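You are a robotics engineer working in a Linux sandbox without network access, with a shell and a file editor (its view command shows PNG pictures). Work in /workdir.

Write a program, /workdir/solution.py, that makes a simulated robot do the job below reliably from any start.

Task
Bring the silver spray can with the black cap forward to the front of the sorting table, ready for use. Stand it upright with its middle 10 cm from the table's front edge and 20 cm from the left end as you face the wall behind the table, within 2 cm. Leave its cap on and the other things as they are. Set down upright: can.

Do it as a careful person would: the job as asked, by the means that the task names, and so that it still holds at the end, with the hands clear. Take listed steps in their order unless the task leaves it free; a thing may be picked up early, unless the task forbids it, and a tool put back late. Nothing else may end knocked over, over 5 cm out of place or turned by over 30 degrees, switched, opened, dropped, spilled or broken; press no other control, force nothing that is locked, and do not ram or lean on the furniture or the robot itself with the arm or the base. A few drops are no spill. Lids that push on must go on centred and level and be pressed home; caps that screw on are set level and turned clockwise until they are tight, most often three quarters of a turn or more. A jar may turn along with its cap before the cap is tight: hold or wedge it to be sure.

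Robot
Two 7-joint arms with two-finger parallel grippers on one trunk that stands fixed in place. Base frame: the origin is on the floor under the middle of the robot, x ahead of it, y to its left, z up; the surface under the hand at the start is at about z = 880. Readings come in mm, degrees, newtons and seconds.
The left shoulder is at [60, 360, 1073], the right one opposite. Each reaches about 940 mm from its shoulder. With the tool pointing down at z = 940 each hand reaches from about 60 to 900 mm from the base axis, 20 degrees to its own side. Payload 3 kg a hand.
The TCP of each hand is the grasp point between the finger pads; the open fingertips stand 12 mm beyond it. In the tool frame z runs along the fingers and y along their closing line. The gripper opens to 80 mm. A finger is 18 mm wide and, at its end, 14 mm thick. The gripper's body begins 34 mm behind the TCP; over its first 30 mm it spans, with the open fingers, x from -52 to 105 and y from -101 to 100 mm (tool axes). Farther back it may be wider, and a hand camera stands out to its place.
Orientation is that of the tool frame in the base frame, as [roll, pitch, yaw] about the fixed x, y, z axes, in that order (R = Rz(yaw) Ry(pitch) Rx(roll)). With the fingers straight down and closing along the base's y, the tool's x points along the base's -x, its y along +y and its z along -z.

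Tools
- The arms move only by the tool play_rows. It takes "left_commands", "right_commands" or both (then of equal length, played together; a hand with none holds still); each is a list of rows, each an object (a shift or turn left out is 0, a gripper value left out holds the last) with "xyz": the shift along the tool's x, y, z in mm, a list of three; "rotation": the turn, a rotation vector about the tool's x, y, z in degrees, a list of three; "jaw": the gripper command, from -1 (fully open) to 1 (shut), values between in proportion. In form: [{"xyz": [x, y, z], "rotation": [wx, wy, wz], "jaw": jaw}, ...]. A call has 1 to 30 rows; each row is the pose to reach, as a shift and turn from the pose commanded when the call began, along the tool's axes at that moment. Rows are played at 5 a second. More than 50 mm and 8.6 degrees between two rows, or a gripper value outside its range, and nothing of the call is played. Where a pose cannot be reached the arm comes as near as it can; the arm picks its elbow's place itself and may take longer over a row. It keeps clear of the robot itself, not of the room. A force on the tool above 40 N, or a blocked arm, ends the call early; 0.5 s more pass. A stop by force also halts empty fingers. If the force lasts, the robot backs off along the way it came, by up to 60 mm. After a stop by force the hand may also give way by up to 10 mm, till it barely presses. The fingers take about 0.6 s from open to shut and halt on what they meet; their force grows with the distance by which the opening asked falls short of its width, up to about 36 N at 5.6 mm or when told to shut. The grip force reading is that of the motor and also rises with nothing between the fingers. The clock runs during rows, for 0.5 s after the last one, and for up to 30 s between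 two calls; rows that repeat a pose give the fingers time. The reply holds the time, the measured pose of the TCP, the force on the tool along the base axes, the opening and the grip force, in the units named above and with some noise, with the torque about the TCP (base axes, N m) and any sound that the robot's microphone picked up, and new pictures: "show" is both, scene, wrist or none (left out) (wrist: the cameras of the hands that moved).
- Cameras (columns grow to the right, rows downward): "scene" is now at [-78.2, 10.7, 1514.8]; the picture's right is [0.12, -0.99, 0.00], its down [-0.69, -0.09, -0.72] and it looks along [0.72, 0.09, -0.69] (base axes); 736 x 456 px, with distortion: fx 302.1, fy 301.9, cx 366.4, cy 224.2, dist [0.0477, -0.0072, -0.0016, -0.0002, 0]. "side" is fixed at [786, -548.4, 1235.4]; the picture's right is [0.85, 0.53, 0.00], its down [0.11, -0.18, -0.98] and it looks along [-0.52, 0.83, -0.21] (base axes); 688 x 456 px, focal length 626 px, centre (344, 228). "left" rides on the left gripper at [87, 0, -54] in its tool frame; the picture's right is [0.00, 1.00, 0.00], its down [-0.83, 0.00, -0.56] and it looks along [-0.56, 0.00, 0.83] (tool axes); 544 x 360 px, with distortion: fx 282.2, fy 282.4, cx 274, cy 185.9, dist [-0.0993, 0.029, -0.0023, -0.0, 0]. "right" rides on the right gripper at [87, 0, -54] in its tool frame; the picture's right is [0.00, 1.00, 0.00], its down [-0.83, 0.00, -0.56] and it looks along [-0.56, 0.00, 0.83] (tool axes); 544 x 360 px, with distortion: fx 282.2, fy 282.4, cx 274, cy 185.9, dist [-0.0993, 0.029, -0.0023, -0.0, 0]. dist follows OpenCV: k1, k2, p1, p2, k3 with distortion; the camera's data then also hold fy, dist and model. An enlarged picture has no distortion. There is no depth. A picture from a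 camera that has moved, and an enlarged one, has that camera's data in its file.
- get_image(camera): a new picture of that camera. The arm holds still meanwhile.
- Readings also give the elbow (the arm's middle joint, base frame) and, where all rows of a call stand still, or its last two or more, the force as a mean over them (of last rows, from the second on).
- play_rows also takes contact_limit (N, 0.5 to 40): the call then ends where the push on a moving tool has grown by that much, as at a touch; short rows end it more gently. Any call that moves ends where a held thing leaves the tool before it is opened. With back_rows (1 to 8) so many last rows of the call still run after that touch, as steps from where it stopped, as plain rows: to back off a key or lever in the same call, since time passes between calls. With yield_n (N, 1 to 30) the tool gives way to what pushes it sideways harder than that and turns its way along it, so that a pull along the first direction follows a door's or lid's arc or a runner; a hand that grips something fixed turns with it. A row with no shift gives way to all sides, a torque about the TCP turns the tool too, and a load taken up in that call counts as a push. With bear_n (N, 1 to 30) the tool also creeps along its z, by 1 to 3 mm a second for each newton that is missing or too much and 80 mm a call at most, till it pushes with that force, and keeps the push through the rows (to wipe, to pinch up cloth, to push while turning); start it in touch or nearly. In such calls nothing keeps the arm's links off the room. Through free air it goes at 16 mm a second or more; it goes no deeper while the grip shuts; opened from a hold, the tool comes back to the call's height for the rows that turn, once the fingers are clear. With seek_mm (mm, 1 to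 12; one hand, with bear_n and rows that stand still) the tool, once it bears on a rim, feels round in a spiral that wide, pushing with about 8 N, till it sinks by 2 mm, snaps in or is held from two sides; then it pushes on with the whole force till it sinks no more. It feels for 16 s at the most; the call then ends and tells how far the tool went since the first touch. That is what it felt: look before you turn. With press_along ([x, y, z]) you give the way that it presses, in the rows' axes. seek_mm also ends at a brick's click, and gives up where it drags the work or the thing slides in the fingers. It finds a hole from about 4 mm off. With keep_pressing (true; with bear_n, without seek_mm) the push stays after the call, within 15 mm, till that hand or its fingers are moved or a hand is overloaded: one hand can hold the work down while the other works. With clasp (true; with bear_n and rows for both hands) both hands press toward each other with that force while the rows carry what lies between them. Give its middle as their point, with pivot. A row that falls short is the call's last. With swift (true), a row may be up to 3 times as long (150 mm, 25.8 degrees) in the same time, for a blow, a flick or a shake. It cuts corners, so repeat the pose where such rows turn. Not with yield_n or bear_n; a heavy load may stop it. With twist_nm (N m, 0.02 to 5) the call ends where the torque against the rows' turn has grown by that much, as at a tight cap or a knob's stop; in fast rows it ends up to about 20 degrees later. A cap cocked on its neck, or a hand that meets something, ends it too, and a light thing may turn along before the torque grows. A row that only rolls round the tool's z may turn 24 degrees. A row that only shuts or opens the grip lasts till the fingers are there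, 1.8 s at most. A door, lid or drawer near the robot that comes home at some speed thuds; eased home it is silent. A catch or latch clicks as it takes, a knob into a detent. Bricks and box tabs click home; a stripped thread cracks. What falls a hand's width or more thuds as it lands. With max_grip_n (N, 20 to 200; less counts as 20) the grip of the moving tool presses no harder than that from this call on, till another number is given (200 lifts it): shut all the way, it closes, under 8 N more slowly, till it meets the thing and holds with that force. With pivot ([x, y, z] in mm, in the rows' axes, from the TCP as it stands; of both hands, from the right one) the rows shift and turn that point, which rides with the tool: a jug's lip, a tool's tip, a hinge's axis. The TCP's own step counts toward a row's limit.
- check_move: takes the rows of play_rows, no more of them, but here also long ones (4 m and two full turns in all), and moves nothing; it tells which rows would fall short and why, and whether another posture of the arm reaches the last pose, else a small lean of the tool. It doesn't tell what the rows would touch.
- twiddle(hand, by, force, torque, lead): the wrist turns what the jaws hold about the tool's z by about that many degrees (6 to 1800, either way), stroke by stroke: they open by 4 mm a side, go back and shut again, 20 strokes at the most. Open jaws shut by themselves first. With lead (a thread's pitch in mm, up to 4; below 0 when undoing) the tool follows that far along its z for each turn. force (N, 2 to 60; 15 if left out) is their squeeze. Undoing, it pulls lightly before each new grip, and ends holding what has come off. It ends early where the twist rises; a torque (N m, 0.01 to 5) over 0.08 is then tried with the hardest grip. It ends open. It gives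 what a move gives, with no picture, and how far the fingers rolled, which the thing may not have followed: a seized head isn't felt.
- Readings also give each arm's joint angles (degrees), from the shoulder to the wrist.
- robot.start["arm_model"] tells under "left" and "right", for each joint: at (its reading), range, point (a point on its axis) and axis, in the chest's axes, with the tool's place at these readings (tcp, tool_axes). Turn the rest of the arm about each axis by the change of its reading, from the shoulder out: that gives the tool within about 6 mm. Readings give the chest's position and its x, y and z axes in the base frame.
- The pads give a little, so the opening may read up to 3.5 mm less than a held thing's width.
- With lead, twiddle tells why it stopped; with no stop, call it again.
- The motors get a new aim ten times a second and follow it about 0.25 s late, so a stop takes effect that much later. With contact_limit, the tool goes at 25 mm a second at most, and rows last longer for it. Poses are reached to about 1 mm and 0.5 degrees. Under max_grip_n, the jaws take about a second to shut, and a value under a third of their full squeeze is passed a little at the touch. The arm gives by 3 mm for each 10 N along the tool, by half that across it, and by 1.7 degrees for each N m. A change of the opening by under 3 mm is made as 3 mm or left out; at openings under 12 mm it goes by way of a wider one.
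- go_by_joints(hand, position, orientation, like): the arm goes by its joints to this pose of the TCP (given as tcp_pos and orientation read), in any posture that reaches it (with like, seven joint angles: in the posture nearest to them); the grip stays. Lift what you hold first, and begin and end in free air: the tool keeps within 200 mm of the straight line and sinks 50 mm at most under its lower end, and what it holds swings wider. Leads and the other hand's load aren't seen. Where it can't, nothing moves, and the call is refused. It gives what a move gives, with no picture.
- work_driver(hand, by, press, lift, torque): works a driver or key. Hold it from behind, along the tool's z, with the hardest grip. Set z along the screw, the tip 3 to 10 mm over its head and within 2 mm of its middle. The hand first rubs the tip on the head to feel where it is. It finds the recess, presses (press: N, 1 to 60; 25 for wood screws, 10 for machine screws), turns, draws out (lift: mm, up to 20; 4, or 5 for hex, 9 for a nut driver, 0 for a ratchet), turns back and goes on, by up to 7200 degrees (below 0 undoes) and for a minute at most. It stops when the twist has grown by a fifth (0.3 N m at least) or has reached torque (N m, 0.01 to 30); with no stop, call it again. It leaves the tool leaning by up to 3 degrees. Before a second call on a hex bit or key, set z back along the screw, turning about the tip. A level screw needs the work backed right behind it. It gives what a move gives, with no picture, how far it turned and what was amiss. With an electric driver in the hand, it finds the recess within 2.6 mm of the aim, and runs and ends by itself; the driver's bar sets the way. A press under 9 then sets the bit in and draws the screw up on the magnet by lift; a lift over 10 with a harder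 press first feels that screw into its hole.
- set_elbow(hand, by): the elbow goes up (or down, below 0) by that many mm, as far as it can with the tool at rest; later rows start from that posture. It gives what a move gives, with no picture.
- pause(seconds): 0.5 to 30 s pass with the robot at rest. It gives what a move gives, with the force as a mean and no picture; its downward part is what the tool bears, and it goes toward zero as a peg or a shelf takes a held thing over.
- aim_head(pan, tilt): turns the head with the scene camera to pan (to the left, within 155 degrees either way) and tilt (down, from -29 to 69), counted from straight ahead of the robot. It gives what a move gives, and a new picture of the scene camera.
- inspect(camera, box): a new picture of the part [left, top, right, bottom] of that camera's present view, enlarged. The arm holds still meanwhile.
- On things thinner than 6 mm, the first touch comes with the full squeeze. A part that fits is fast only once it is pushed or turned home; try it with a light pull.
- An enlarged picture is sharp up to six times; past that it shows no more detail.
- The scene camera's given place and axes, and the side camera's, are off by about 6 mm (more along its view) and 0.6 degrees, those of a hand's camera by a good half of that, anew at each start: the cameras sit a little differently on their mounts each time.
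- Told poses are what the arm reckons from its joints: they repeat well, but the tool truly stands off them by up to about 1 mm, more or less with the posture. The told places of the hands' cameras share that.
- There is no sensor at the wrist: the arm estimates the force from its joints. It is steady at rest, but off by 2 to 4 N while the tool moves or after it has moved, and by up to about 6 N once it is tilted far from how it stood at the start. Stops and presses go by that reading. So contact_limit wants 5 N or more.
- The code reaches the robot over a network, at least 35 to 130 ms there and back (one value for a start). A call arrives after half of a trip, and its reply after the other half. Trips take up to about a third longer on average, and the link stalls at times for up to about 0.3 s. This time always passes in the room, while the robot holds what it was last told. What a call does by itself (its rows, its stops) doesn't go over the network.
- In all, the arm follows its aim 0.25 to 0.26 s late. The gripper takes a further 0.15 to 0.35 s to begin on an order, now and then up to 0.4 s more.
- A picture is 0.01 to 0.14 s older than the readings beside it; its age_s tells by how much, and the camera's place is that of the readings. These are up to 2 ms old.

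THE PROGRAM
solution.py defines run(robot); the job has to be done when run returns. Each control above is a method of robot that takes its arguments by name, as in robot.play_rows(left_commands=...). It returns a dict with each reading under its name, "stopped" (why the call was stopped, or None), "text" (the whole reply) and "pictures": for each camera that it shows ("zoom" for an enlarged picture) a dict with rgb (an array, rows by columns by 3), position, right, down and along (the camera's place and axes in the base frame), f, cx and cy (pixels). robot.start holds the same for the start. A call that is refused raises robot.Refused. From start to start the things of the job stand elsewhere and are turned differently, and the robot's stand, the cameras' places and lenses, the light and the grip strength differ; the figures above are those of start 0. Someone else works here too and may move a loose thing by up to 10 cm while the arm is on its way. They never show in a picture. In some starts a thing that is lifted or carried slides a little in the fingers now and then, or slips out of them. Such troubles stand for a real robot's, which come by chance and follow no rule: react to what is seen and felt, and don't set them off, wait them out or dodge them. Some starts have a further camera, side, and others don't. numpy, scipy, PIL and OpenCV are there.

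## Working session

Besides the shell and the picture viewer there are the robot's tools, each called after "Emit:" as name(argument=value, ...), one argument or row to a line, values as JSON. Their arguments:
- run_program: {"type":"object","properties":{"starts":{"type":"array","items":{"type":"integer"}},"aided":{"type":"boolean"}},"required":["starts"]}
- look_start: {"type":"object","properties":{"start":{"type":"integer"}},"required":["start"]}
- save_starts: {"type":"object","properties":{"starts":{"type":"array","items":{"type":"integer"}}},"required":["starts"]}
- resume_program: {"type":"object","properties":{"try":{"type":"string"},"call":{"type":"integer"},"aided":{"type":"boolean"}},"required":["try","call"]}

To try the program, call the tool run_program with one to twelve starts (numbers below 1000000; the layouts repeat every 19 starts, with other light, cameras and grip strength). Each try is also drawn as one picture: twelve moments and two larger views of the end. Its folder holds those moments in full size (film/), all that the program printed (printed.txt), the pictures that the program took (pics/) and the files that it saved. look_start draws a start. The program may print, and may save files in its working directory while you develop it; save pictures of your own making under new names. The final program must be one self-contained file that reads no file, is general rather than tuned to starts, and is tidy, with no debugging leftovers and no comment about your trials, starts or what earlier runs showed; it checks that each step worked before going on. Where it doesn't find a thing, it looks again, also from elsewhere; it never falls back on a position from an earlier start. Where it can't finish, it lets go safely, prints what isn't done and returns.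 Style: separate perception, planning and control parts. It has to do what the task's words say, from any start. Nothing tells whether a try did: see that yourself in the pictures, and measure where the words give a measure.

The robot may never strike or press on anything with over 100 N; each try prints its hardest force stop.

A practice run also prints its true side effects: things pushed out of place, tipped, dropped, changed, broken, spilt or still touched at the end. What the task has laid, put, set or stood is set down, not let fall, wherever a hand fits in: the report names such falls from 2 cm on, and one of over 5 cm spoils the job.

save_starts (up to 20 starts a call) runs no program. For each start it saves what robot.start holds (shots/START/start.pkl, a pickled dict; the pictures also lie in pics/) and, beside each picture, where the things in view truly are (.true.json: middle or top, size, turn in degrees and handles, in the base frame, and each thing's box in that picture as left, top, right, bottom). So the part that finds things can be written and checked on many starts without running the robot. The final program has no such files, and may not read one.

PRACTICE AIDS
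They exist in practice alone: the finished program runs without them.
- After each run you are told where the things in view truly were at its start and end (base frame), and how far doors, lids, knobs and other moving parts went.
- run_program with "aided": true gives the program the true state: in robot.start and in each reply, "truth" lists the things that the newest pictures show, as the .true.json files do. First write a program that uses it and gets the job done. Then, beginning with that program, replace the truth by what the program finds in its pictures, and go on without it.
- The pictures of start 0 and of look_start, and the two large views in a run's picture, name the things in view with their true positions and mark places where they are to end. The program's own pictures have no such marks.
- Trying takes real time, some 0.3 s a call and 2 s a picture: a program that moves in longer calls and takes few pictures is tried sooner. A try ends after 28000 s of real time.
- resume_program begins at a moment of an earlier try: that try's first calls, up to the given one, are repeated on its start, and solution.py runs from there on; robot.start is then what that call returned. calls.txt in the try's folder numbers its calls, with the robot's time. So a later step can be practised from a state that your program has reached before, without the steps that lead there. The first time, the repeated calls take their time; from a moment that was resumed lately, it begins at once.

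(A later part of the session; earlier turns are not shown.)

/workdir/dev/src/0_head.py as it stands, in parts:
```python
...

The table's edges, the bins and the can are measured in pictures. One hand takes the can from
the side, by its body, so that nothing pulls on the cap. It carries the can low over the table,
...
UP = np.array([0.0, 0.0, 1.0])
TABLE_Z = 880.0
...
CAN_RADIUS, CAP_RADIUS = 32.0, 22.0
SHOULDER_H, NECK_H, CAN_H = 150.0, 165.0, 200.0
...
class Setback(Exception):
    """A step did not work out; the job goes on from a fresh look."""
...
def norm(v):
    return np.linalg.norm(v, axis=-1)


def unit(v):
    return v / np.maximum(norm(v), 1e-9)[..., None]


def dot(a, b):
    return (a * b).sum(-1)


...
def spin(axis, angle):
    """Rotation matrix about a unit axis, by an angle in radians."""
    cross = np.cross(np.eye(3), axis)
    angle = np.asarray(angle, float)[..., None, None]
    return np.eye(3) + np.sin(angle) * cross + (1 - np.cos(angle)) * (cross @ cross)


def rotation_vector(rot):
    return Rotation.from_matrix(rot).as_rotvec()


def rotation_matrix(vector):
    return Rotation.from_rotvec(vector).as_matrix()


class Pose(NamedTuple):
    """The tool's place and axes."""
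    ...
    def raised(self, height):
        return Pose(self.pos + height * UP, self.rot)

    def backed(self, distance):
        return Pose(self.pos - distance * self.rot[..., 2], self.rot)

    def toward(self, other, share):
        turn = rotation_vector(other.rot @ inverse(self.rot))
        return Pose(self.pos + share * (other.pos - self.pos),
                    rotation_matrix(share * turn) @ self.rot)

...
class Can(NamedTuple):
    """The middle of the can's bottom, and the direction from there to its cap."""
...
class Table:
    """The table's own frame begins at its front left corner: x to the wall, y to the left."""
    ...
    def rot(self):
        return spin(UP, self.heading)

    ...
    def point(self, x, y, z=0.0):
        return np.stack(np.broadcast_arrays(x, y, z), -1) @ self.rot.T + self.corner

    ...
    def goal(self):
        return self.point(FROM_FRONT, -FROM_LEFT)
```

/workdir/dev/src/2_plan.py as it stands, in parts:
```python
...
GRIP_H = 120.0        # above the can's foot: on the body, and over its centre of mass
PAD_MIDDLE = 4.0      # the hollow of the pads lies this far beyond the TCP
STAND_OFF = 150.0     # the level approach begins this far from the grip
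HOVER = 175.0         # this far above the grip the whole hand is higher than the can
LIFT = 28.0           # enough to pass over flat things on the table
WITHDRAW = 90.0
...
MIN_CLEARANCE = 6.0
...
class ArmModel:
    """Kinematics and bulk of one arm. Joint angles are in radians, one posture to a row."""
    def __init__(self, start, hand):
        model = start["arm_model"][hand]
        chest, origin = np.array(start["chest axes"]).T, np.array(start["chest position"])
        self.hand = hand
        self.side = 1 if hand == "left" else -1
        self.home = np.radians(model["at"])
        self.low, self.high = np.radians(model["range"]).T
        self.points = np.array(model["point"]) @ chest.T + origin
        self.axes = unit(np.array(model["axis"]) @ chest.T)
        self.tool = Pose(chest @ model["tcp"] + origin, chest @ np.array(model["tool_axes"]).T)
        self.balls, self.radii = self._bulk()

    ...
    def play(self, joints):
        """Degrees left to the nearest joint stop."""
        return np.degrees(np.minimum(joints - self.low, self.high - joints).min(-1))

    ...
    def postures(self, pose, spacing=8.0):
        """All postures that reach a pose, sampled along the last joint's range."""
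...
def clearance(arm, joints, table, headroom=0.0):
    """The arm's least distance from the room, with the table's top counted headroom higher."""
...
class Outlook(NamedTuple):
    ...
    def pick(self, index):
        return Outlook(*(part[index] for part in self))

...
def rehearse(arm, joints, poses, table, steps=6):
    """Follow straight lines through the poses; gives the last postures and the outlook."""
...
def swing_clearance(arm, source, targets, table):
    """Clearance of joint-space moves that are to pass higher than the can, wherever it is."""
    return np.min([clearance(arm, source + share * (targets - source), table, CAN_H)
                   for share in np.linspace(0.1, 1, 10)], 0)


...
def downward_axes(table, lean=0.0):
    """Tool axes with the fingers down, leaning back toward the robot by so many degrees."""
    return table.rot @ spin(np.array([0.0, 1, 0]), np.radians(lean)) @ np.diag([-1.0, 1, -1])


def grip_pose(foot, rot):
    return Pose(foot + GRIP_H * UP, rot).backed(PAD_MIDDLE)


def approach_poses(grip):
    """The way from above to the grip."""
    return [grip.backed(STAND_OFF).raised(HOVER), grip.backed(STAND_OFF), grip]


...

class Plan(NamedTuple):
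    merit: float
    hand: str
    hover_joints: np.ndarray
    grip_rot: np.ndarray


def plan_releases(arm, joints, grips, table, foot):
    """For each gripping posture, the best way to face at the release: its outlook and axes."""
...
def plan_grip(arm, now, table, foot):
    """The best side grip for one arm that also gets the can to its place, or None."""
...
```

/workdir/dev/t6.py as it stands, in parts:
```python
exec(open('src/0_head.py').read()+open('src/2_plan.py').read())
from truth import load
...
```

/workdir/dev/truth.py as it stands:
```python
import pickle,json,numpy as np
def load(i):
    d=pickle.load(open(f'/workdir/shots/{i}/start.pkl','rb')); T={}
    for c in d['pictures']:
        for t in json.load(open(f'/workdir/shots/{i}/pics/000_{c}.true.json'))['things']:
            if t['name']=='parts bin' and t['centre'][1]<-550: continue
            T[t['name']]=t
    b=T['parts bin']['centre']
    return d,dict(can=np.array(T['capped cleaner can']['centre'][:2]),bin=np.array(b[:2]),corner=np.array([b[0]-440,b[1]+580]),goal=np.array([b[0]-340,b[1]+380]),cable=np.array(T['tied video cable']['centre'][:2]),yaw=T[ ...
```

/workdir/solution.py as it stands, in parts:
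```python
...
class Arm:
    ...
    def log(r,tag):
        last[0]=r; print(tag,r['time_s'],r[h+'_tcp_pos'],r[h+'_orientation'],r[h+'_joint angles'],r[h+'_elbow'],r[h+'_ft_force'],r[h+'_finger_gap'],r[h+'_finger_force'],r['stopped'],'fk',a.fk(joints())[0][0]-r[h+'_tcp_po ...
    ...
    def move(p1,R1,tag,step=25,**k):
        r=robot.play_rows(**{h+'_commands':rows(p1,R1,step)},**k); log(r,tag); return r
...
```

```bash
cd /workdir/dev && cat > src/1_see.py <<'EOF'
# ------------------------------------------------------------------------------------------------
# Perception
# ------------------------------------------------------------------------------------------------

CAN_LIKENESS = 0.45   # the least score of a sighting, on a scale from 0 to 1
PAD_LIKENESS = 0.6

# The corners of an open finger's dark pad as its hand's camera sees them, in the tool frame.
PAD_OUTLINE = np.array([(9, 43.0, 12), (9, 51.5, 12), (9, 49.5, -4), (9, 48.3, -4),
                        (-9, 48.5, -4), (-9, 41.5, -4)])
PAD_EDGES = ((0, 1), (1, 2), (3, 4), (4, 5))


class View:
    """A picture with its camera. Colour is held as log brightness, warmth and greenness."""

    def __init__(self, picture, shift=0.0):
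        self.pos = np.asarray(picture["position"], float) + shift
        self.axes = np.array([picture["right"], picture["down"], picture["along"]], float)
        self.focal = np.array([picture["f"], picture.get("fy", picture["f"])], float)
        self.centre = np.array([picture["cx"], picture["cy"]], float)
        self.dist = np.asarray(picture.get("dist", np.zeros(5)), float)
        rgb = cv2.GaussianBlur(np.asarray(picture["rgb"], np.float32), (0, 0), 0.8)
        red, green, blue = np.moveaxis(np.log(rgb + 10), -1, 0)
        colour = np.dstack([(red + green + blue) / 3, red - blue, green - (red + blue) / 2])
        grey = (abs(colour[..., 1]) < 0.35) & (colour[..., 0] > np.percentile(colour[..., 0], 25))
        if grey.any():
            colour[..., 1:] -= np.median(colour[grey][:, 1:], 0)
        self.colour = colour

    def colour_at(self, points):
        """The colour in which points appear; NaN for those outside the picture."""
        local = ((points - self.pos) @ self.axes.T).astype(np.float32)
        depth = np.maximum(local[..., 2], 1)
        x, y = local[..., 0] / depth, local[..., 1] / depth
        k1, k2, p1, p2, k3 = self.dist.tolist()
        r2 = np.minimum(x * x + y * y, 9)
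        gain = 1 + r2 * (k1 + r2 * (k2 + r2 * k3))
        u = (x * gain + 2 * p1 * x * y + p2 * (r2 + 2 * x * x)) * self.focal[0] + self.centre[0]
        v = (y * gain + 2 * p2 * x * y + p1 * (r2 + 2 * y * y)) * self.focal[1] + self.centre[1]
        height, width = self.colour.shape[:2]
        inside = ((local[..., 2] > 1) & (r2 < 3.5)
                  & (u >= 0) & (u <= width - 1) & (v >= 0) & (v <= height - 1))
        u, v = (np.where(inside, w, 0).astype(np.float32) for w in (u, v))
        colour = cv2.remap(self.colour, u, v, cv2.INTER_LINEAR)
        colour[~inside] = np.nan
        return colour

    def step_across(self, points, tangents, slack):
        """Colour on one side of a line less that on the other, a pixel or slack mm from it."""
        rays = points - self.pos
        offset = np.maximum(slack, 1.2 * norm(rays) / self.focal[0])[..., None]
        offset = offset * unit(np.cross(tangents, rays))
        return self.colour_at(points + offset) - self.colour_at(points - offset)


def is_wood(colour):
    return (colour[..., 1] > 0.3) & (colour[..., 2] > -0.08)


def is_bin(colour):
    return (colour[..., 1] < -0.4) | (colour[..., 2] < -0.3)


def ramp(value, zero, one):
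    return np.clip((value - zero) / (one - zero), 0, 1)


def seen_mean(values, least):
    """Row means over what is in the picture; too few values count as padded with zeros."""
    return np.nansum(values, 1) / np.maximum(np.isfinite(values).sum(1), least)


def climb(score, start, spread, rounds=12, samples=240):
    """Maximise score(parameters, slack) by sampling ever more closely about the best found."""
    random = np.random.default_rng(0)
    best, cover = np.asarray(start, float), np.diag(np.square(spread, dtype=float))
    for slack in np.linspace(0.5, 0, rounds) * spread[0] * 0.75 ** np.arange(rounds):
        trials = random.multivariate_normal(best, cover, samples)
        trials[0] = best
        elite = trials[np.argsort(-score(trials, slack))[:samples // 10]]
        cover = 0.7 * (elite - best).T @ (elite - best) / len(elite) + 0.3 * cover
        best = elite[:len(elite) // 3].mean(0)
    return best, score(best[None], 0.0)[0]


def mount_error(view, tool):
    """How far a hand's camera sits from its told place (tool axes), by the open fingers' pads."""
    shares = np.linspace(0.12, 0.88, 8)[:, None]
    points, tangents = [], []
    for side in (1, -1):
        corners = PAD_OUTLINE * (1, side, 1)
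        for a, b in PAD_EDGES:
            points.append(corners[a] + shares * (corners[b] - corners[a]))
            tangents.append(np.tile(side * (corners[b] - corners[a]), (len(shares), 1)))
    points, tangents = np.concatenate(points), np.concatenate(tangents) @ tool.rot.T

    def score(errors, slack):
        places = (points - errors[:, None]) @ tool.rot.T + tool.pos
        rise = np.nan_to_num(view.step_across(places, tangents, slack)[..., 0])
        return np.tanh(np.maximum(rise, 0) / 0.3).mean(1)

    error, likeness = climb(score, np.zeros(3), (4, 3, 4), samples=500)
    return error, likeness


def rough_table(view):
    """The table's corner and heading from a wide view, or None."""
    x, y = np.meshgrid(np.arange(0, 1400, 4.0), np.arange(-1000, 800, 4.0))
    wood = is_wood(view.colour_at(np.dstack([x, y, np.full_like(x, TABLE_Z)]))).astype(np.uint8)
    wood = cv2.morphologyEx(wood, cv2.MORPH_OPEN, np.ones((5, 5), np.uint8))
    count, labels, stats, _ = cv2.connectedComponentsWithStats(wood)
    if count < 2 or stats[1:, cv2.CC_STAT_AREA].max() < 5000:
        return None
    top = labels == 1 + stats[1:, cv2.CC_STAT_AREA].argmax()
    points = np.stack([x[top], y[top], np.full(top.sum(), TABLE_Z)], 1)

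    def corner_at(heading):
        local = points @ spin(UP, heading)
        front, left = np.percentile(local[:, 0], 0.3), np.percentile(local[:, 1], 99.7)
        on_edges = (local[:, 0] < front + 15).sum() + (local[:, 1] > left - 15).sum()
        return on_edges, Table(spin(UP, heading) @ (front, left, TABLE_Z), heading)

    return max(map(corner_at, np.radians(np.arange(-30, 30.1, 1))), key=lambda pair: pair[0])[1]


def wood_edge(view, starts, outward, length):
    """Where the wood ends along scans that run outward from the starts: points on one line."""
    steps = np.arange(0, length, 0.5)
    colour = view.colour_at(starts[:, None] + steps[:, None] * outward)
    points = []
    for start, wood, seen in zip(starts, is_wood(colour), np.isfinite(colour[..., 0])):
        solid = np.flatnonzero(np.convolve(wood, np.ones(16), "full")[:len(wood)] >= 16)
        if len(solid) and solid[-1] + 10 < len(steps) and seen[solid[-1] + 10]:
            points.append(start + steps[solid[-1]] * outward)
    if len(points) < 12:
        return None
    points = np.array(points)
    along, out = points @ np.cross(UP, outward), points @ outward
    rests = out - np.linspace(-0.15, 0.15, 121)[:, None] * along
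    agree = (abs(rests[:, :, None] - rests[:, None, :]) < 2).reshape(-1, len(points))
    on_line = agree[agree.sum(1).argmax()]
    return points[on_line] if on_line.sum() >= 12 else None


def measure_corner(view, table):
    """The table's corner and heading from a view down onto the corner, or None."""
    ahead, leftward = table.rot.T[:2]
    stations = np.arange(50, 330, 6.0)
    front = wood_edge(view, table.point(80, -stations), -ahead, 150)
    left = wood_edge(view, table.point(stations, -70), leftward, 140)
    if front is None or left is None:
        return None
    spread = np.concatenate([left - left.mean(0), np.cross(front - front.mean(0), UP)])
    ahead = np.linalg.svd(spread, full_matrices=False)[2][0]
    ahead = ahead * np.sign(ahead[0])
    leftward = np.cross(UP, ahead)
    if max((front @ ahead).std(), (left @ leftward).std()) > 2.5:
        return None
    corner = (front @ ahead).mean() * ahead + (left @ leftward).mean() * leftward + TABLE_Z * UP
    return Table(corner, np.arctan2(ahead[1], ahead[0]))


def measure_surroundings(view, table):
    """The table with its back edge and the extent of the bins filled in, or None."""
    back = wood_edge(view, table.point(350, -np.arange(15, 430, 6.0)), table.rot[:, 0], 600)
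    if back is None:
        return None
    depth = table.local(back)[:, 0].mean()
    x, y = np.meshgrid(np.arange(20, depth, 2.0), np.arange(-800, -20, 2.0))
    bins = is_bin(view.colour_at(table.point(x, y))).astype(np.uint8)
    bins = cv2.morphologyEx(bins, cv2.MORPH_OPEN, np.ones((7, 7), np.uint8)) > 0
    if not bins.any():
        return replace(table, depth=depth)
    return replace(table, depth=depth, bins_front=x[bins].min(), bins_left=y[bins].max())


def can_likeness(view, feet, axes, slack):
    """How well the picture shows a black-capped silver can, for each of these placings."""
    feet, axes = feet[:, None], axes[:, None]
    sight = view.pos - feet
    rise = dot(sight, axes)
    radial = sight - rise[..., None] * axes
    facing, distance = unit(radial), norm(radial)
    sideways = np.cross(axes, facing)

    def surface(heights, radius, angles):
        outward = np.cos(angles)[..., None] * facing + np.sin(angles)[..., None] * sideways
        return feet + np.asarray(heights)[..., None] * axes + radius * outward, outward

    def contrast(points, tangents):
        step = norm(view.step_across(points, tangents, slack) * (1, 1.3, 1.3))
        return step / (step + 0.12)

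    def flanks(heights, radius):
        graze = np.arccos(np.minimum(radius / distance, 1))
        return np.concatenate([contrast(surface(heights, radius, side * graze)[0], axes)
                               for side in (1, -1)], 1)

    def ring(height, radius, degrees):
        points, outward = surface(height, radius, np.radians(degrees))
        return contrast(points, np.cross(axes, outward))

    def patch(heights, radius):
        heights, degrees = (grid.ravel() for grid in np.meshgrid(heights, (-35, 0, 35)))
        return view.colour_at(surface(heights, radius, np.radians(degrees))[0])

    arc = np.linspace(-55, 55, 7)
    from_above = np.where(rise > CAN_H, 180, 0)
    outline = np.concatenate([
        flanks(np.linspace(15, SHOULDER_H - 4, 9), CAN_RADIUS),
        flanks(np.linspace(NECK_H + 8, CAN_H - 4, 5), CAP_RADIUS),
        ring(NECK_H, CAP_RADIUS, arc), ring(CAN_H, CAP_RADIUS, arc + from_above),
        ring(SHOULDER_H, CAN_RADIUS, arc[1:-1]), ring(0.0, CAN_RADIUS, arc[1:-1])], 1)

    cap = patch((174, 183, 192), CAP_RADIUS)
    metal = np.concatenate([patch((155, 159), 27), patch((70, 100, 130), CAN_RADIUS)], 1)
    darker = seen_mean(metal[..., 0], 1)[:, None] - cap[..., 0]
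    black = seen_mean(ramp(darker, 0.1, 0.45) * ramp(norm(cap[..., 1:]), 0.5, 0.3), 6)
    brighter = metal[..., 0] - seen_mean(cap[..., 0], 1)[:, None]
    silver = seen_mean(ramp(brighter, 0.05, 0.35) * ramp(norm(metal[..., 1:]), 0.5, 0.3), 6)
    return seen_mean(outline, 26) * black * silver


def fit_standing_can(view, foot, spread, free_height):
    """Refine the place of an upright can; gives the can and its score."""
    def score(feet, slack):
        return can_likeness(view, feet, np.broadcast_to(UP, feet.shape), slack)

    foot, likeness = climb(score, foot, (spread, spread, 3.0 if free_height else 0.0))
    return Can(foot, UP), likeness


def find_standing_can(view, table, free_height):
    """Search the table for the upright can; gives the best sighting and its score."""
    x, y = np.meshgrid(np.arange(10, table.depth, 6.0), np.arange(-800, -10, 6.0))
    feet = table.point(x.ravel(), y.ravel())
    feet = feet[np.isfinite(view.colour_at(feet[:, None] + NECK_H * UP)[:, 0, 0])]
    if not len(feet):
        return None, 0.0
    scores = can_likeness(view, feet, np.broadcast_to(UP, feet.shape), 4.5)
    fits = []
    for _ in range(3):
        foot = feet[scores.argmax()]
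        scores[norm(feet - foot) < 30] = 0
        fits.append(fit_standing_can(view, foot, 5.0, free_height))
    return max(fits, key=lambda fit: fit[1])


def fit_held_can(view, tool, guess):
    """The can between the fingers, which may have slid or swung there; gives it and its score."""
    across = tool.rot[:, 1]
    pinch = dot(tool.pos - guess.foot, guess.axis)

    def placings(trials):
        axes = spin(across, trials[:, 3] / 60) @ guess.axis
        return guess.foot + pinch * (guess.axis - axes) + trials[:, :3] @ tool.rot.T, axes

    def score(trials, slack):
        return can_likeness(view, *placings(trials), slack)

    fits = [climb(score, (slid, 0, 0, 0), (4, 1, 2.5, 3), rounds=16) for slid in (0, -10, -20)]
    best, likeness = max(fits, key=lambda fit: fit[1])
    feet, axes = placings(best[None])
    return Can(feet[0], axes[0]), likeness


EOF
cat > lib.py <<'EOF'
exec(''.join(open('/workdir/dev/src/'+f).read() for f in('0_head.py','1_see.py','2_plan.py')))
from truth import load
import time,json,glob,os,re
np.set_printoptions(precision=1,suppress=True,linewidth=200)
def tool(d,h): return Pose(np.array(d[h+'_tcp_pos']),Rotation.from_euler('xyz',d[h+'_orientation'],degrees=True).as_matrix())
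def pic(f):
    p=json.load(open(f[:-4]+'.json')); p['rgb']=cv2.imread(f)[...,::-1]; return p
EOF
cat > t8.py <<'EOF'
from lib import *
E=[]
for i in range(38):
    d,t=load(i); v=View(d['pictures']['scene']); t0=time.time()
    tb=rough_table(v); tb=replace(tb,depth=650); t1=time.time()
    c,s=find_standing_can(v,tb,False); t2=time.time()
    out=''
    for h in('left','right'):
        e,l=mount_error(View(d['pictures'][h]),tool(d,h)); out+=' %s %.2f'%(e,l); E.append([*e,l])
    print(i,tb.corner[:2]-t['corner'],round(np.degrees(tb.heading)),'can',c.foot[:2]-t['can'],'%.2f'%s,out,'%.1f %.1f'%(t1-t0,t2-t1))
E=np.array(E); print(np.median(E,0),E.std(0))
EOF
python3 t8.py
```

```text
0 [-16.   0.] 0 can [-7.1  3.7] 0.80  [ 3.6  2.5 -0. ] 0.83 [-4.8 -0.1  5.4] 0.82 0.0 0.4
1 [-14.   2.] 0 can [-1.1  2.4] 0.81  [4.2 0.7 4.1] 0.89 [-0.8 -0.3  4. ] 0.82 0.0 0.4
2 [-49.6  -4.1] -1 can [  0.6 -10. ] 0.81  [ 4.6 -1.9  2. ] 0.82 [ 3.6 -0.1 -2.6] 0.78 0.0 0.4
3 [-6.2 -6.5] 1 can [12.  -2.1] 0.81  [ 8.  -1.4 -8.7] 0.83 [ 1.4 -2.7 -1.1] 0.87 0.0 0.3
4 [ 0.2 14.7] -1 can [31.   7.5] 0.76  [ 0.8 -0.5  3.5] 0.88 [-1.4  1.9  5.2] 0.85 0.0 0.4
5 [-12.4   4.2] -1 can [-8.3  1.3] 0.80  [ 1.2 -0.7 -4.4] 0.89 [ 1.8 -1.6 -1.7] 0.88 0.0 0.4
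6 [-17.7   0.6] -1 can [-24.5  -2.1] 0.73  [ 3.8 -4.7  7.1] 0.88 [-0.8  0.5  4.9] 0.67 0.0 0.4
7 [-71.4   8.6] -1 can [-2.7  3.5] 0.79  [ 1.7  1.7 -0.9] 0.87 [-1.8  0.5  3.8] 0.72 0.0 0.4
8 [-18.9  -1.4] 1 can [5.8 7. ] 0.78  [ 6.6 -0.5 -1.6] 0.91 [-2.1 -2.5  2.4] 0.73 0.0 0.4
9 [-12.  -6.] 0 can [11.8 -3.7] 0.79  [2.4 0.4 3.5] 0.90 [-5.5  1.1  4.6] 0.81 0.0 0.4
10 [-18.4  -5.4] 1 can [-6.   4.4] 0.81  [ 2.6 -1.3  4.2] 0.88 [-3.1 -1.6  9.1] 0.75 0.0 0.4
11 [-29.5 -19. ] 1 can [-3.8 -8.7] 0.78  [2.8 1.1 0.7] 0.85 [0.1 2.1 4.6] 0.71 0.0 0.4
12 [-10.  -4.] 0 can [-6.  -1.2] 0.79  [ 4.6 -1.9 -5.5] 0.89 [ 7.9 -0.2 -1.5] 0.85 0.0 0.4
13 [-10.  -4.] 0 can [14.9 -7.2] 0.77  [ 0.1 -1.9  1.6] 0.81 [ 1.7 -2.7  3.6] 0.69 0.0 0.4
14 [-59.6 -13.4] 1 can [ 1.6 -2.3] 0.79  [-1.8  1.6  0.9] 0.89 [0.6 0.8 1.5] 0.89 0.0 0.4
15 [-6.  0.] 0 can [2.6 4.1] 0.78  [4.4 2.4 1.8] 0.86 [ 3.1  1.7 -3.3] 0.82 0.0 0.4
16 [-12.4   4.7] 1 can [ 0.5 16.7] 0.74  [ 4.3 -0.   2.4] 0.90 [ 3.4  2.1 -3.9] 0.76 0.0 0.3
17 [-12.8   7.5] -1 can [-10.3   7.4] 0.77  [-0.3 -1.2  2.4] 0.89 [-0.1 -1.8  0.6] 0.65 0.0 0.4
18 [-2.5 21.7] -1 can [11.4 12.1] 0.76  [ 2.5  1.6 -1.4] 0.90 [2.6 0.5 1.4] 0.66 0.0 0.4
19 [-16.   4.] 0 can [-0.7  6.4] 0.80  [3.2 3.8 5.9] 0.88 [4.5 0.4 1. ] 0.80 0.0 0.4
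20 [-14.  10.] 0 can [-1.5 10.4] 0.82  [ 1.7 -0.6  1.8] 0.90 [ 3.1  0.6 -0.1] 0.78 0.0 0.4
21 [-52.7   3.6] -1 can [-16.    1.9] 0.78  [2.2 2.5 4.4] 0.87 [ 4.7 -2.3  2. ] 0.84 0.0 0.4
22 [-14.  -6.] 0 can [-5.4 -1.9] 0.80  [-1.8 -0.7  2.9] 0.88 [ 0.8  1.2 -0.9] 0.79 0.0 0.4
23 [-33.   -4.9] 1 can [-18.1   5. ] 0.74  [-0.1  2.5  3.3] 0.88 [ 0.5  1.4 -1.1] 0.76 0.0 0.4
24 [-20.7 -14.5] 1 can [-3.9 -4. ] 0.79  [ 0.5  1.2 -3. ] 0.86 [ 5.3 -2.4  1.4] 0.81 0.0 0.4
25 [-18.8  -8.8] 1 can [11.8 -2.8] 0.71  [ 2.6 -0.2 -7.9] 0.84 [ 5.6 -2.  -4.1] 0.82 0.0 0.4
26 [-20.6  -0.9] 1 can [-1.7  3.5] 0.81  [ 3.5 -0.2 -3.9] 0.92 [ 5.6 -0.8 -1. ] 0.86 0.0 0.3
27 [-21.5  -2.5] 1 can [2.3 4.3] 0.77  [4.7 1.1 0.8] 0.83 [ 3.3 -1.6 -2.7] 0.80 0.0 0.4
28 [-8.1  4.8] -1 can [16.2 -0.9] 0.78  [-0.2 -0.4  4.3] 0.85 [-7.8  4.1  6.3] 0.73 0.0 0.4
29 [-10.   10.6] -1 can [-4.5  4.9] 0.79  [-1.8 -0.8  2.4] 0.85 [ 3.4 -0.6  5.1] 0.84 0.0 0.4
30 [-11.2  -7.2] 1 can [16.9  0.3] 0.80  [ 4.5 -0.4  2.3] 0.92 [ 4.9 -0.2 -2.8] 0.66 0.0 0.4
31 [-7.3 18.1] -1 can [7.  9.5] 0.81  [1.8 0.7 1.6] 0.90 [-3.3  0.8  8.2] 0.87 0.0 0.4
32 [-24.6 -17.3] 1 can [-7.6 -5.3] 0.76  [ 0.2 -1.6 -2.9] 0.82 [ 2.7 -5.3  7.5] 0.67 0.0 0.4
33 [-52.  -4.] 0 can [ 9.7 -0.8] 0.80  [ 3.7  2.5 -2.8] 0.91 [-0.4  1.  -3.7] 0.73 0.0 0.4
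34 [-24.2 -11.5] 1 can [-4.4 -1.6] 0.79  [1.8 3.2 3.8] 0.90 [0.  3.4 7.5] 0.90 0.0 0.4
35 [-24.3  -4.5] 1 can [-14.2   4. ] 0.74  [-0.3  1.5 -2.4] 0.83 [ 4.3  1.4 -2.2] 0.84 0.0 0.4
36 [ -8. -10.] 0 can [12.4 -7.2] 0.78  [-1.3  3.8 -0.2] 0.72 [ 5.  -0.3 -1.7] 0.59 0.0 0.4
37 [-20.  -6.] 0 can [-12.1  -0.7] 0.77  [-0.8  2.9  2.9] 0.77 [ 5.4 -0.4 -3.4] 0.50 0.0 0.4
[ 2.  -0.   1.5  0.8] [3.  1.9 3.7 0.1]
```

```bash
cd /workdir/dev && cat > t9.py <<'EOF'
import lib
from lib import *
from scipy.optimize import minimize
V=[]
for i in range(38):
    d,t=load(i)
    for h in('left','right'): V.append((View(d['pictures'][h]),tool(d,h)))
def outline(p): return np.array([(9,p[2]-8.5,p[0]),(9,p[2],p[0]),(9,p[3],p[1]),(9,p[4],p[1]),(-9,p[5],p[6]),(-9,p[5]-7,p[6])])
def total(p,E):
    O=outline(p); shares=np.linspace(.12,.88,8)[:,None]; P=[];T=[]
    for side in(1,-1):
        c=O*(1,side,1)
        for a,b in PAD_EDGES: P.append(c[a]+shares*(c[b]-c[a])); T.append(np.tile(side*(c[b]-c[a]),(8,1)))
    P=np.concatenate(P);T=np.concatenate(T)
    return -np.mean([np.tanh(np.maximum(np.nan_to_num(v.step_across(((P-e)@tl.rot.T+tl.pos)[None],T@tl.rot.T,0)[...,0]),0)/.6).mean() for (v,tl),e in zip(V,E)])
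p=np.array([12,-4,51.5,49.5,48.3,48.5,-4.])
p=np.array([8,-8,49.5,47.5,46.3,46.5,-8.])
for it in range(3):
    lib.PAD_OUTLINE=outline(p)
    R=[mount_error(*v) for v in V]; E=np.array([r[0] for r in R]); L=np.array([r[1] for r in R]); print(E.mean(0),E.std(0),np.percentile(L,[0,10,50])*100)
    E-=E.mean(0)
    p=minimize(total,p,args=(E,),method='Powell',bounds=[(x-3,x+3) for x in p],options=dict(maxfev=250,xtol=.03)).x; print(np.round(p,2).tolist(),total(p,E))
EOF
python3 t9.py
```

```text
[-1.1  0.1 -0.6] [2.8 1.8 3.5] [53.6 62.4 69.2]
[9.3, -7.37, 49.23, 49.25, 46.52, 48.68, -5.39] -0.7129703
[ 0.   0.2 -0. ] [2.9 1.8 3.6] [63.2 79.4 94.8]
[9.27, -6.92, 49.17, 49.28, 46.99, 48.76, -5.34] -0.7756964
[-0.   0.2  0. ] [2.9 1.8 3.6] [63.7 80.1 95.1]
[9.25, -6.66, 49.19, 49.26, 47.32, 48.78, -5.35] -0.7762728
```

```bash
cd /workdir/dev && python3 - <<'EOF'
s=open('src/1_see.py').read()
s=s.replace("""PAD_OUTLINE = np.array([(9, 43.0, 12), (9, 51.5, 12), (9, 49.5, -4), (9, 48.3, -4),
                        (-9, 48.5, -4), (-9, 41.5, -4)])""","""PAD_OUTLINE = np.array([(9, 40.7, 9.3), (9, 49.2, 9.3), (9, 49.2, -6.7), (9, 47.3, -6.7),
                        (-9, 48.8, -5.4), (-9, 41.8, -5.4)])""")
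s=s.replace("""        front, left = np.percentile(local[:, 0], 0.3), np.percentile(local[:, 1], 99.7)
        on_edges = (local[:, 0] < front + 15).sum() + (local[:, 1] > left - 15).sum()
        return on_edges, Table(spin(UP, heading) @ (front, left, TABLE_Z), heading)
""","""        left = np.percentile(local[:, 1], 99.7)
        front = np.percentile(local[local[:, 1] > left - 50, 0], 1)
        on_edges = (abs(local[:, 0] - front - 8) < 8).sum() + 2 * (local[:, 1] > left - 12).sum()
        return on_edges, Table(spin(UP, heading) @ (front, left, TABLE_Z), heading)
""")
s=s.replace("table.point(80, -stations), -ahead, 150","table.point(120, -stations), -ahead, 200").replace("table.point(stations, -70), leftward, 140","table.point(stations, -90), leftward, 180")
open('src/1_see.py','w').write(s)
s=open('src/2_plan.py').read()
s=s.replace("PAD_MIDDLE = 4.0      # the hollow of the pads lies this far beyond the TCP","GRIP_AHEAD = 3.0      # the can's axis lies this far beyond the TCP, and so clear of the palm").replace("PAD_MIDDLE","GRIP_AHEAD")
s=s.replace('''class Plan(NamedTuple):''','''def holding_pose(held, foot, rot):
    """The pose, with about these axes, at which a can held so (tool frame) is upright at foot."""
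    rot = rotation_matrix(np.cross(rot @ held.axis, UP)) @ rot
    return Pose(foot - rot @ held.foot, rot)


def parking_pose(table, side):
    return Pose(np.array([420.0, side * 470.0, TABLE_Z + 400]), downward_axes(table))


def corner_view_pose(table):
    """The hand's camera looks straight down from just inside the table's corner."""
    return Pose(table.point(120.0, -80.0, 310.0), downward_axes(table, lean=34.0))


def overview_pose(table, ahead=290.0, left=-220.0):
    return Pose(table.point(ahead, left, 390.0), downward_axes(table))


def plan_swing(arm, now, pose, table):
    """The handiest posture at a high pose that the arm can swing to, or None."""
    joints = arm.postures(pose, spacing=3.0)
    if not len(joints):
        return None
    margin = swing_clearance(arm, now, joints, table)
    merit = (np.minimum(margin, 30) + np.minimum(arm.play(joints), 20)
             - 5 * norm(joints - now) - 5 * norm(joints - arm.home))
    k = np.where(margin > -10, merit, -np.inf).argmax()
    return joints[k] if margin[k] > -10 else None


def plan_withdrawal(arm, now, pose, table):
    """The way from a low pose back and up to where the hand is higher than the can."""
    rise = TABLE_Z + GRIP_H + HOVER - pose.pos[2]
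    ways = [[pose, pose.backed(back), pose.backed(back).raised(rise)]
            for back in (WITHDRAW, 60.0, STAND_OFF, 0.0)]
    return next((way for way in ways if passable(arm, now, way, table)), ways[0])[1:]


def passable(arm, now, poses, table):
    outlook = rehearse(arm, now[None], poses, table, steps=10)[1]
    return outlook.clearance[0] > MIN_CLEARANCE


class Plan(NamedTuple):''')
open('src/2_plan.py','w').write(s)
EOF
cat > src/3_ctl.py <<'EOF'
# ------------------------------------------------------------------------------------------------
# Control
# ------------------------------------------------------------------------------------------------

FAST, CAREFUL, SLOW = 35.0, 15.0, 6.0   # mm from row to row
MAX_ROWS = 30


class Hand:
    """One arm with its gripper and camera. Both hands keep their readings in one shared dict."""

    def __init__(self, robot, name, readings):
        self.robot, self.name, self.readings = robot, name, readings
        self.model = ArmModel(robot.start, name)
        self.mount, self.mount_likeness = np.zeros(3), PAD_LIKENESS
        self._calibrate(robot.start["pictures"].get(name))

    @property
    def pose(self):
        angles = self.readings[f"{self.name}_orientation"]
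        return Pose(np.array(self.readings[f"{self.name}_tcp_pos"], float),
                    Rotation.from_euler("xyz", angles, degrees=True).as_matrix())

    @property
    def joints(self):
        return np.radians(self.readings[f"{self.name}_joint angles"])

    @property
    def gap(self):
        return self.readings[f"{self.name}_finger_gap"]

    @property
    def holds_can(self):
        return abs(self.gap - (2 * CAN_RADIUS - 1.5)) < 4

    def _call(self, control, **arguments):
        try:
            reply = control(**arguments)
        except self.robot.Refused as refusal:
            raise Setback(f"the robot refused a call: {refusal}") from None
        self.readings.update(reply)
        return reply

    def _play(self, rows, **options):
        return self._call(self.robot.play_rows, **{f"{self.name}_commands": rows}, **options)

    def _calibrate(self, picture):
        if picture is not None and self.gap > 78 and self.mount_likeness < 0.95:
            error, likeness = mount_error(View(picture), self.pose)
            if likeness > self.mount_likeness:
                self.mount, self.mount_likeness = error, likeness

    def look(self):
        picture = self._call(self.robot.get_image, camera=self.name)["pictures"][self.name]
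        self._calibrate(picture)
        return View(picture, self.pose.rot @ self.mount)

    def _rows(self, source, target, step):
        """Rows along a straight line, with a soft start and end."""
        shift = source.rot.T @ (target.pos - source.pos)
        turn = np.degrees(rotation_vector(source.rot.T @ target.rot))
        count = int(np.ceil(1.3 * max(norm(shift), 5.5 * norm(turn), 1) / step))
        times = np.arange(1, count + 1) / count
        shares = (times + (1 - np.cos(np.pi * times)) / 2) / 2
        return [{"xyz": (s * shift).tolist(), "rotation": (s * turn).tolist()} for s in shares]

    def glide(self, target, step, within=4.0):
        """Go straight to a pose; a stop on the way or a shortfall is a setback."""
        source = self.pose
        legs = 1 + len(self._rows(source, target, step)) // (MAX_ROWS - 2)
        for leg in range(1, legs + 1):
            rows = self._rows(self.pose, source.toward(target, leg / legs), step)
            stopped = self._play(rows[:MAX_ROWS])["stopped"]
            if stopped:
                raise Setback(f"the {self.name} hand was stopped: {stopped}")
        if norm(self.pose.pos - target.pos) > within:
            raise Setback(f"the {self.name} hand fell short of its aim")

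    def press_to(self, target):
        """Creep toward a pose; tells whether a touch ended the move."""
        rows = self._rows(self.pose, target, 3.5)[:MAX_ROWS]
        return bool(self._play(rows, contact_limit=6.0)["stopped"])

    def swing(self, joints):
        """Go by the joints, in hops short enough to keep to the line that was checked."""
        source = self.joints
        hops = int(np.ceil(abs(joints - source).max() / np.radians(50)))
        for hop in range(1, hops + 1):
            posture = source + (joints - source) * hop / hops
            pose = self.model.pose(posture[None]).pick(0)
            stopped = self._call(
                self.robot.go_by_joints, hand=self.name, position=pose.pos.tolist(),
                orientation=roll_pitch_yaw(pose.rot), like=np.degrees(posture).tolist())["stopped"]
            if stopped:
                raise Setback(f"the {self.name} arm was stopped: {stopped}")

    def shut(self):
        self._play([{"jaw": 1.0}] * 3)

    def open(self):
        self._play([{"jaw": -1.0}] * 3)
        if self.gap < 76:
            raise Setback(f"the {self.name} fingers did not open")


def roll_pitch_yaw(rot):
    """In degrees; exact also where the pitch is a right angle, as it is with level fingers."""
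    yaw = np.arctan2(rot[1, 0], rot[0, 0])
    rest = spin(UP, -yaw) @ rot
    return np.degrees([np.arctan2(-rest[1, 2], rest[1, 1]),
                       np.arctan2(-rest[2, 0], rest[0, 0]), yaw]).tolist()


EOF
cat > src/4_job.py <<'EOF'
# ------------------------------------------------------------------------------------------------
# The job
# ------------------------------------------------------------------------------------------------

ATTEMPTS = 12
GOOD_ENOUGH = 7.0
APPROACH_STOPS = (110.0, 75.0, 45.0, 20.0, 0.0)
CARRY_LEG = 90.0


class Job:
    def __init__(self, robot):
        self.robot = robot
        readings = dict(robot.start)
        self.hands = {name: Hand(robot, name, readings) for name in ("left", "right")}
        self.scout = self.hands["left"]
        self.worker = None
        self.table = None
        self.held = None

    def run(self):
        for _ in range(ATTEMPTS):
            try:
                self.make_safe()
                if self.table is None:
                    self.survey()
                can, measured = self.locate_can()
                miss = norm((can.foot - self.table.goal)[:2])
                if measured and miss < GOOD_ENOUGH:
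                    self.park(self.worker or self.scout, self.table)
                    print(f"Done: the can stands {miss:.0f} mm from its place, with its cap on.")
                    return
                self.take(can)
                self.carry()
                self.set_down()
            except Setback as setback:
                print(f"Setback: {setback}.")
        try:
            self.make_safe()
        except Setback as setback:
            print(f"Could not withdraw: {setback}.")
        print("Not done: the can was not seen standing at its place.")

    # Looking ------------------------------------------------------------------------------------

    def scene_views(self):
        """Pictures from the head: as it stands, then turned this way and that."""
        yield View(self.robot.get_image(camera="scene")["pictures"]["scene"])
        for pan in (0.0, 20.0, -20.0):
            yield View(self.robot.aim_head(pan=pan, tilt=45.0)["pictures"]["scene"])

    def survey(self):
        """Find the table with the head, then measure it from close by with a hand's camera."""
        table = next(filter(None, map(rough_table, self.scene_views())), None)
        if table is None:
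            raise Setback("the table is not in sight")
        self.park(self.hands["right"], table)
        for _ in range(3):
            self.go_high(self.scout, corner_view_pose(table), table)
            view = self.scout.look()
            table = measure_corner(view, table)
            if table is None:
                raise Setback("the table's corner could not be measured")
            if table.local(view.pos)[0] > 15 and table.local(view.pos)[1] < -15:
                break
        for ahead in (290.0, 350.0):
            self.go_high(self.scout, overview_pose(table, ahead), table)
            self.table = measure_surroundings(self.scout.look(), table)
            if self.table:
                return
        raise Setback("the table's back edge could not be measured")

    def can_views(self):
        """Ever more views of the table, each with whether it is near enough to measure by."""
        yield (self.worker or self.scout).look(), True
        yield next(self.scene_views()), False
        self.park(self.hands["right"], self.table)
        self.worker = None
        for ahead, left in ((100.0, -220.0), (290.0, -220.0), (100.0, -480.0)):
            self.go_high(self.scout, overview_pose(self.table, ahead, left), self.table)
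            yield self.scout.look(), True
        self.park(self.scout, self.table)
        for view in self.scene_views():
            yield view, False

    def locate_can(self):
        for view, near in self.can_views():
            can, likeness = find_standing_can(view, self.table, free_height=near)
            if likeness > CAN_LIKENESS:
                return can, near
        raise Setback("the can is not in sight")

    def sight_can(self, expected, leeway):
        """Measure the can anew with the working hand's camera; it has to be about as expected."""
        can, likeness = fit_standing_can(self.worker.look(), expected.foot, leeway / 2.5, True)
        if likeness < CAN_LIKENESS or norm((can.foot - expected.foot)[:2]) > leeway:
            raise Setback("the can is not where it was seen before")
        return can

    def check_hold(self):
        """Make sure that the can is still in the fingers, and note how it sits there now."""
        hand = self.worker
        if not hand.holds_can:
            raise Setback("the can is not in the fingers")
        view, tool = hand.look(), hand.pose
        guess = Can(tool.pos + tool.rot @ self.held.foot, tool.rot @ self.held.axis)
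        can, likeness = fit_held_can(view, tool, guess)
        if likeness < CAN_LIKENESS:
            raise Setback("the can is not seen in the fingers")
        self.held = Can(tool.rot.T @ (can.foot - tool.pos), tool.rot.T @ can.axis)

    # Moving the empty hands ---------------------------------------------------------------------

    def go_high(self, hand, pose, table):
        """Go to a pose that is higher than the can, on a way that is so, too."""
        rise = TABLE_Z + CAN_H + 90 - hand.pose.pos[2]
        if rise > 10:
            hand.glide(hand.pose.raised(rise), FAST, within=30)
        if norm(hand.pose.pos - pose.pos) < 5 and norm(rotation_vector(hand.pose.rot @ pose.rot.T)) < 0.05:
            return
        joints = plan_swing(hand.model, hand.joints, pose, table)
        if joints is None:
            raise Setback(f"the {hand.name} arm has no clear way")
        hand.swing(joints)

    def park(self, hand, table):
        self.go_high(hand, parking_pose(table, hand.model.side), table)

    def make_safe(self):
        """Put down whatever the working hand holds, and take the hand away from it."""
        hand = self.worker
        if hand is None:
            return
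        if hand.gap < 76:
            if self.held is not None and hand.holds_can:
                self.lower()
            hand.open()
        self.held = None
        if hand.pose.pos[2] < TABLE_Z + GRIP_H + HOVER - 20:
            back, up = plan_withdrawal(hand.model, hand.joints, hand.pose, self.table)
            hand.glide(back, CAREFUL, within=20)
            hand.glide(up, FAST, within=20)

    # Handling the can ---------------------------------------------------------------------------

    def take(self, can):
        """Come up to the can from the side, looking again at each step, and grip its body."""
        plans = [plan_grip(hand.model, hand.joints, self.table, can.foot)
                 for hand in self.hands.values()]
        current = (self.worker or self.scout).name
        plan = max(filter(None, plans), key=lambda p: p.merit + 3 * (p.hand == current),
                   default=None)
        if plan is None:
            raise Setback("no hand can reach the can's side")
        for hand in self.hands.values():
            if hand.name != plan.hand:
                self.park(hand, self.table)
        hand = self.worker = self.hands[plan.hand]
        hand.swing(plan.hover_joints)

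        can = self.sight_can(can, leeway=15.0)
        way = approach_poses(grip_pose(can.foot, plan.grip_rot))
        if not passable(hand.model, hand.joints, [hand.pose] + way[1:], self.table):
            raise Setback("the way to the can is not clear")
        hand.glide(way[1], FAST * 0.7)
        for distance in APPROACH_STOPS:
            can = self.sight_can(can, leeway=10.0 if distance > 30 else 5.0)
            hand.glide(grip_pose(can.foot, plan.grip_rot).backed(distance), CAREFUL, within=3)
        can = self.sight_can(can, leeway=5.0)
        hand.shut()
        self.surface = can.foot[2]
        self.held = Can(hand.pose.rot.T @ (can.foot - hand.pose.pos), hand.pose.rot.T @ UP)
        self.check_hold()

    def carry(self):
        """Bring the can over its place, low and upright, checking the hold after each leg."""
        hand = self.worker
        grip = hand.pose
        source = grip.pos + grip.rot @ self.held.foot
        target = np.append(self.table.goal[:2], self.surface)
        outlook, rots = plan_releases(hand.model, hand.joints[None], grip.pick(None), self.table,
                                      target)
        if outlook.clearance[0] < MIN_CLEARANCE:
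            raise Setback("the way to the can's place is not clear")
        first, last = Pose(source, grip.rot), Pose(target, rots[0])
        length = max(norm(target - source), 200 * norm(rotation_vector(last.rot @ first.rot.T)))
        legs = int(np.ceil(length / CARRY_LEG))
        for leg in range(legs + 1):
            stage = first.toward(last, leg / max(legs, 1)).raised(LIFT)
            hand.glide(holding_pose(self.held, *stage), CAREFUL if leg else SLOW)
            self.check_hold()
        hand.glide(holding_pose(self.held, target + 10 * UP, last.rot), SLOW)
        self.check_hold()
        hand.glide(holding_pose(self.held, target + 6 * UP, last.rot), SLOW)

    def lower(self):
        """Lower the held can till the table bears it."""
        hand = self.worker
        for _ in range(3):
            height = (hand.pose.pos + hand.pose.rot @ self.held.foot)[2] - self.surface
            touched = hand.press_to(hand.pose.raised(-max(height, 0) - 5))
            height = (hand.pose.pos + hand.pose.rot @ self.held.foot)[2] - self.surface
            if touched and height < 3:
                return

    def set_down(self):
        self.lower()
        self.worker.open()
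        self.make_safe()


def run(robot):
    Job(robot).run()
EOF
cat > src/9_dbg.py <<'EOF'


np.set_printoptions(precision=1, suppress=True, linewidth=200)
_job = [None]
def _truth():
    T = {t['name']: t for t in _job[0].scout.readings.get('truth', [])}
    t = T.get('capped cleaner can')
    return (np.array(t['centre']), t['tilt']) if t else (np.full(3, np.nan), None)
def _wrap(name, show):
    f = globals()[name]
    def g(*a, **k):
        r = f(*a, **k); print(' ', name, show(r, *a, **k)); return r
    globals()[name] = g
def _can(r, *a, **k):
    c, t = _truth()
    return r[0] and '%s tilt %.1f s %.2f err %s truetilt %s' % (r[0].middle, r[0].tilt, r[1], r[0].middle - c, t)
_fit = fit_standing_can
def _sight(self, expected, leeway, f=Job.sight_can):
    global fit_standing_can
    _wrap('fit_standing_can', _can)
    try: return f(self, expected, leeway)
    finally: fit_standing_can = _fit
Job.sight_can = _sight
_wrap('find_standing_can', _can); _wrap('fit_held_can', lambda r, v, tool, g: (_can(r), tool.rot.T @ (r[0].foot - tool.pos), _job[0].worker.gap))
for _n in ('rough_table', 'measure_corner', 'measure_surroundings'):
    _wrap(_n, lambda t, *a: t and '%s %.2f deg depth %.0f bins %.0f %.0f' % (t.corner, np.degrees(t.heading), t.depth, t.bins_front, t.bins_left))
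_wrap('plan_grip', lambda p, *a: p and (p.hand, round(p.merit), round(np.degrees(np.arctan2(p.grip_rot[1, 2], p.grip_rot[0, 2]))), np.degrees(p.hover_joints).round()))
_call = Hand._call
def _logged(self, control, **k):
    r = _call(self, control, **k)
    if 'camera' not in k:
        tb = _job[0].table
        print('     ', r.get('time_s'), self.name[0], 'J' if 'like' in k else 'R', self.pose.pos, np.degrees(self.joints).round(), self.readings[self.name + '_ft_force'], self.gap,
              tb and 'clr %.0f' % clearance(self.model, self.joints[None], tb)[0], r['stopped'] or '', 'off %.0f' % abs(np.degrees(self.joints) - k['like']).max() if 'like' in k else '', r.get('sound', ''))
    return r
Hand._call = _logged
def run(robot):
    _job[0] = Job(robot); _job[0].run()
    print('mounts', [(h.mount, round(h.mount_likeness, 2)) for h in _job[0].hands.values()])
    print('END', _job[0].table and _job[0].table.goal, _truth())
EOF
cat > build.sh <<'EOF'
#!/bin/bash
cd /workdir/dev/src; cat 0_head.py 1_see.py 2_plan.py 3_ctl.py 4_job.py "$@" > /workdir/solution.py; python3 -m py_compile /workdir/solution.py; rm -rf /workdir/__pycache__
EOF
chmod +x build.sh; ./build.sh 9_dbg.py; python3 t8.py | awk '{print $1,$2,$3,$4,$5}' | tr '\n' ';'
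```

```text
0 [-12.6 -3.9] 1 can;1 [-10.1 -3.1] 1 can;2 [ 0.1 -5. ];3 [ 1.8 -6.3] 1;4 [1.8 3.2] 1 can;5 [-10.2 4.1] -1 can;6 [-15.2 0.5] -1 can;7 [-9.1 7.6] -1 can;8 [-6.2 -1.2] 1 can;9 [ -8.1 -10.9] 1;10 [-6.2 -5.2] 1 can;11 [-18.2 -18.8] 1 can;12 [-10.2 -8.9] 1 can;13 [-6.2 -8.4] 1 can;14 [ -4.7 -12.5] 1;15 [-2.7 -4.3] 1 can;16 [-6.8 4.8] 1 can;17 [-8.9 7.4] -1 can;18 [ 4.2 21.5] -1;19 [-12.2 -0.8] 1 can;20 [-10.5 4.5] 1 can;21 [-8.4 2.8] -1 can;22 [-10.2 -10.7] 1 can;23 [-22.2 -4.7] 1 can;24 [-16.2 -14.4] 1 can;25 [-8.2 -8.6] 1 can;26 [-10.3 -0.7] 1 can;27 [-10.3 -2.3] 1 can;28 [-3.8 4.7] -1 can;29 [-2.3 10.5] -1 can;30 [-2.1 -7. ] 1;31 [-6.7 5.3] 1 can;32 [-10.2 -17.1] 1 can;33 [-0.7 -8.2] 1 can;34 [-14.3 -11.3] 1 can;35 [-14.3 -4.3] 1 can;36 [ -4.4 -13.3] 2;37 [-20.2 -11. ] 1;[ 0.5 -0. 0.4 1.;
```

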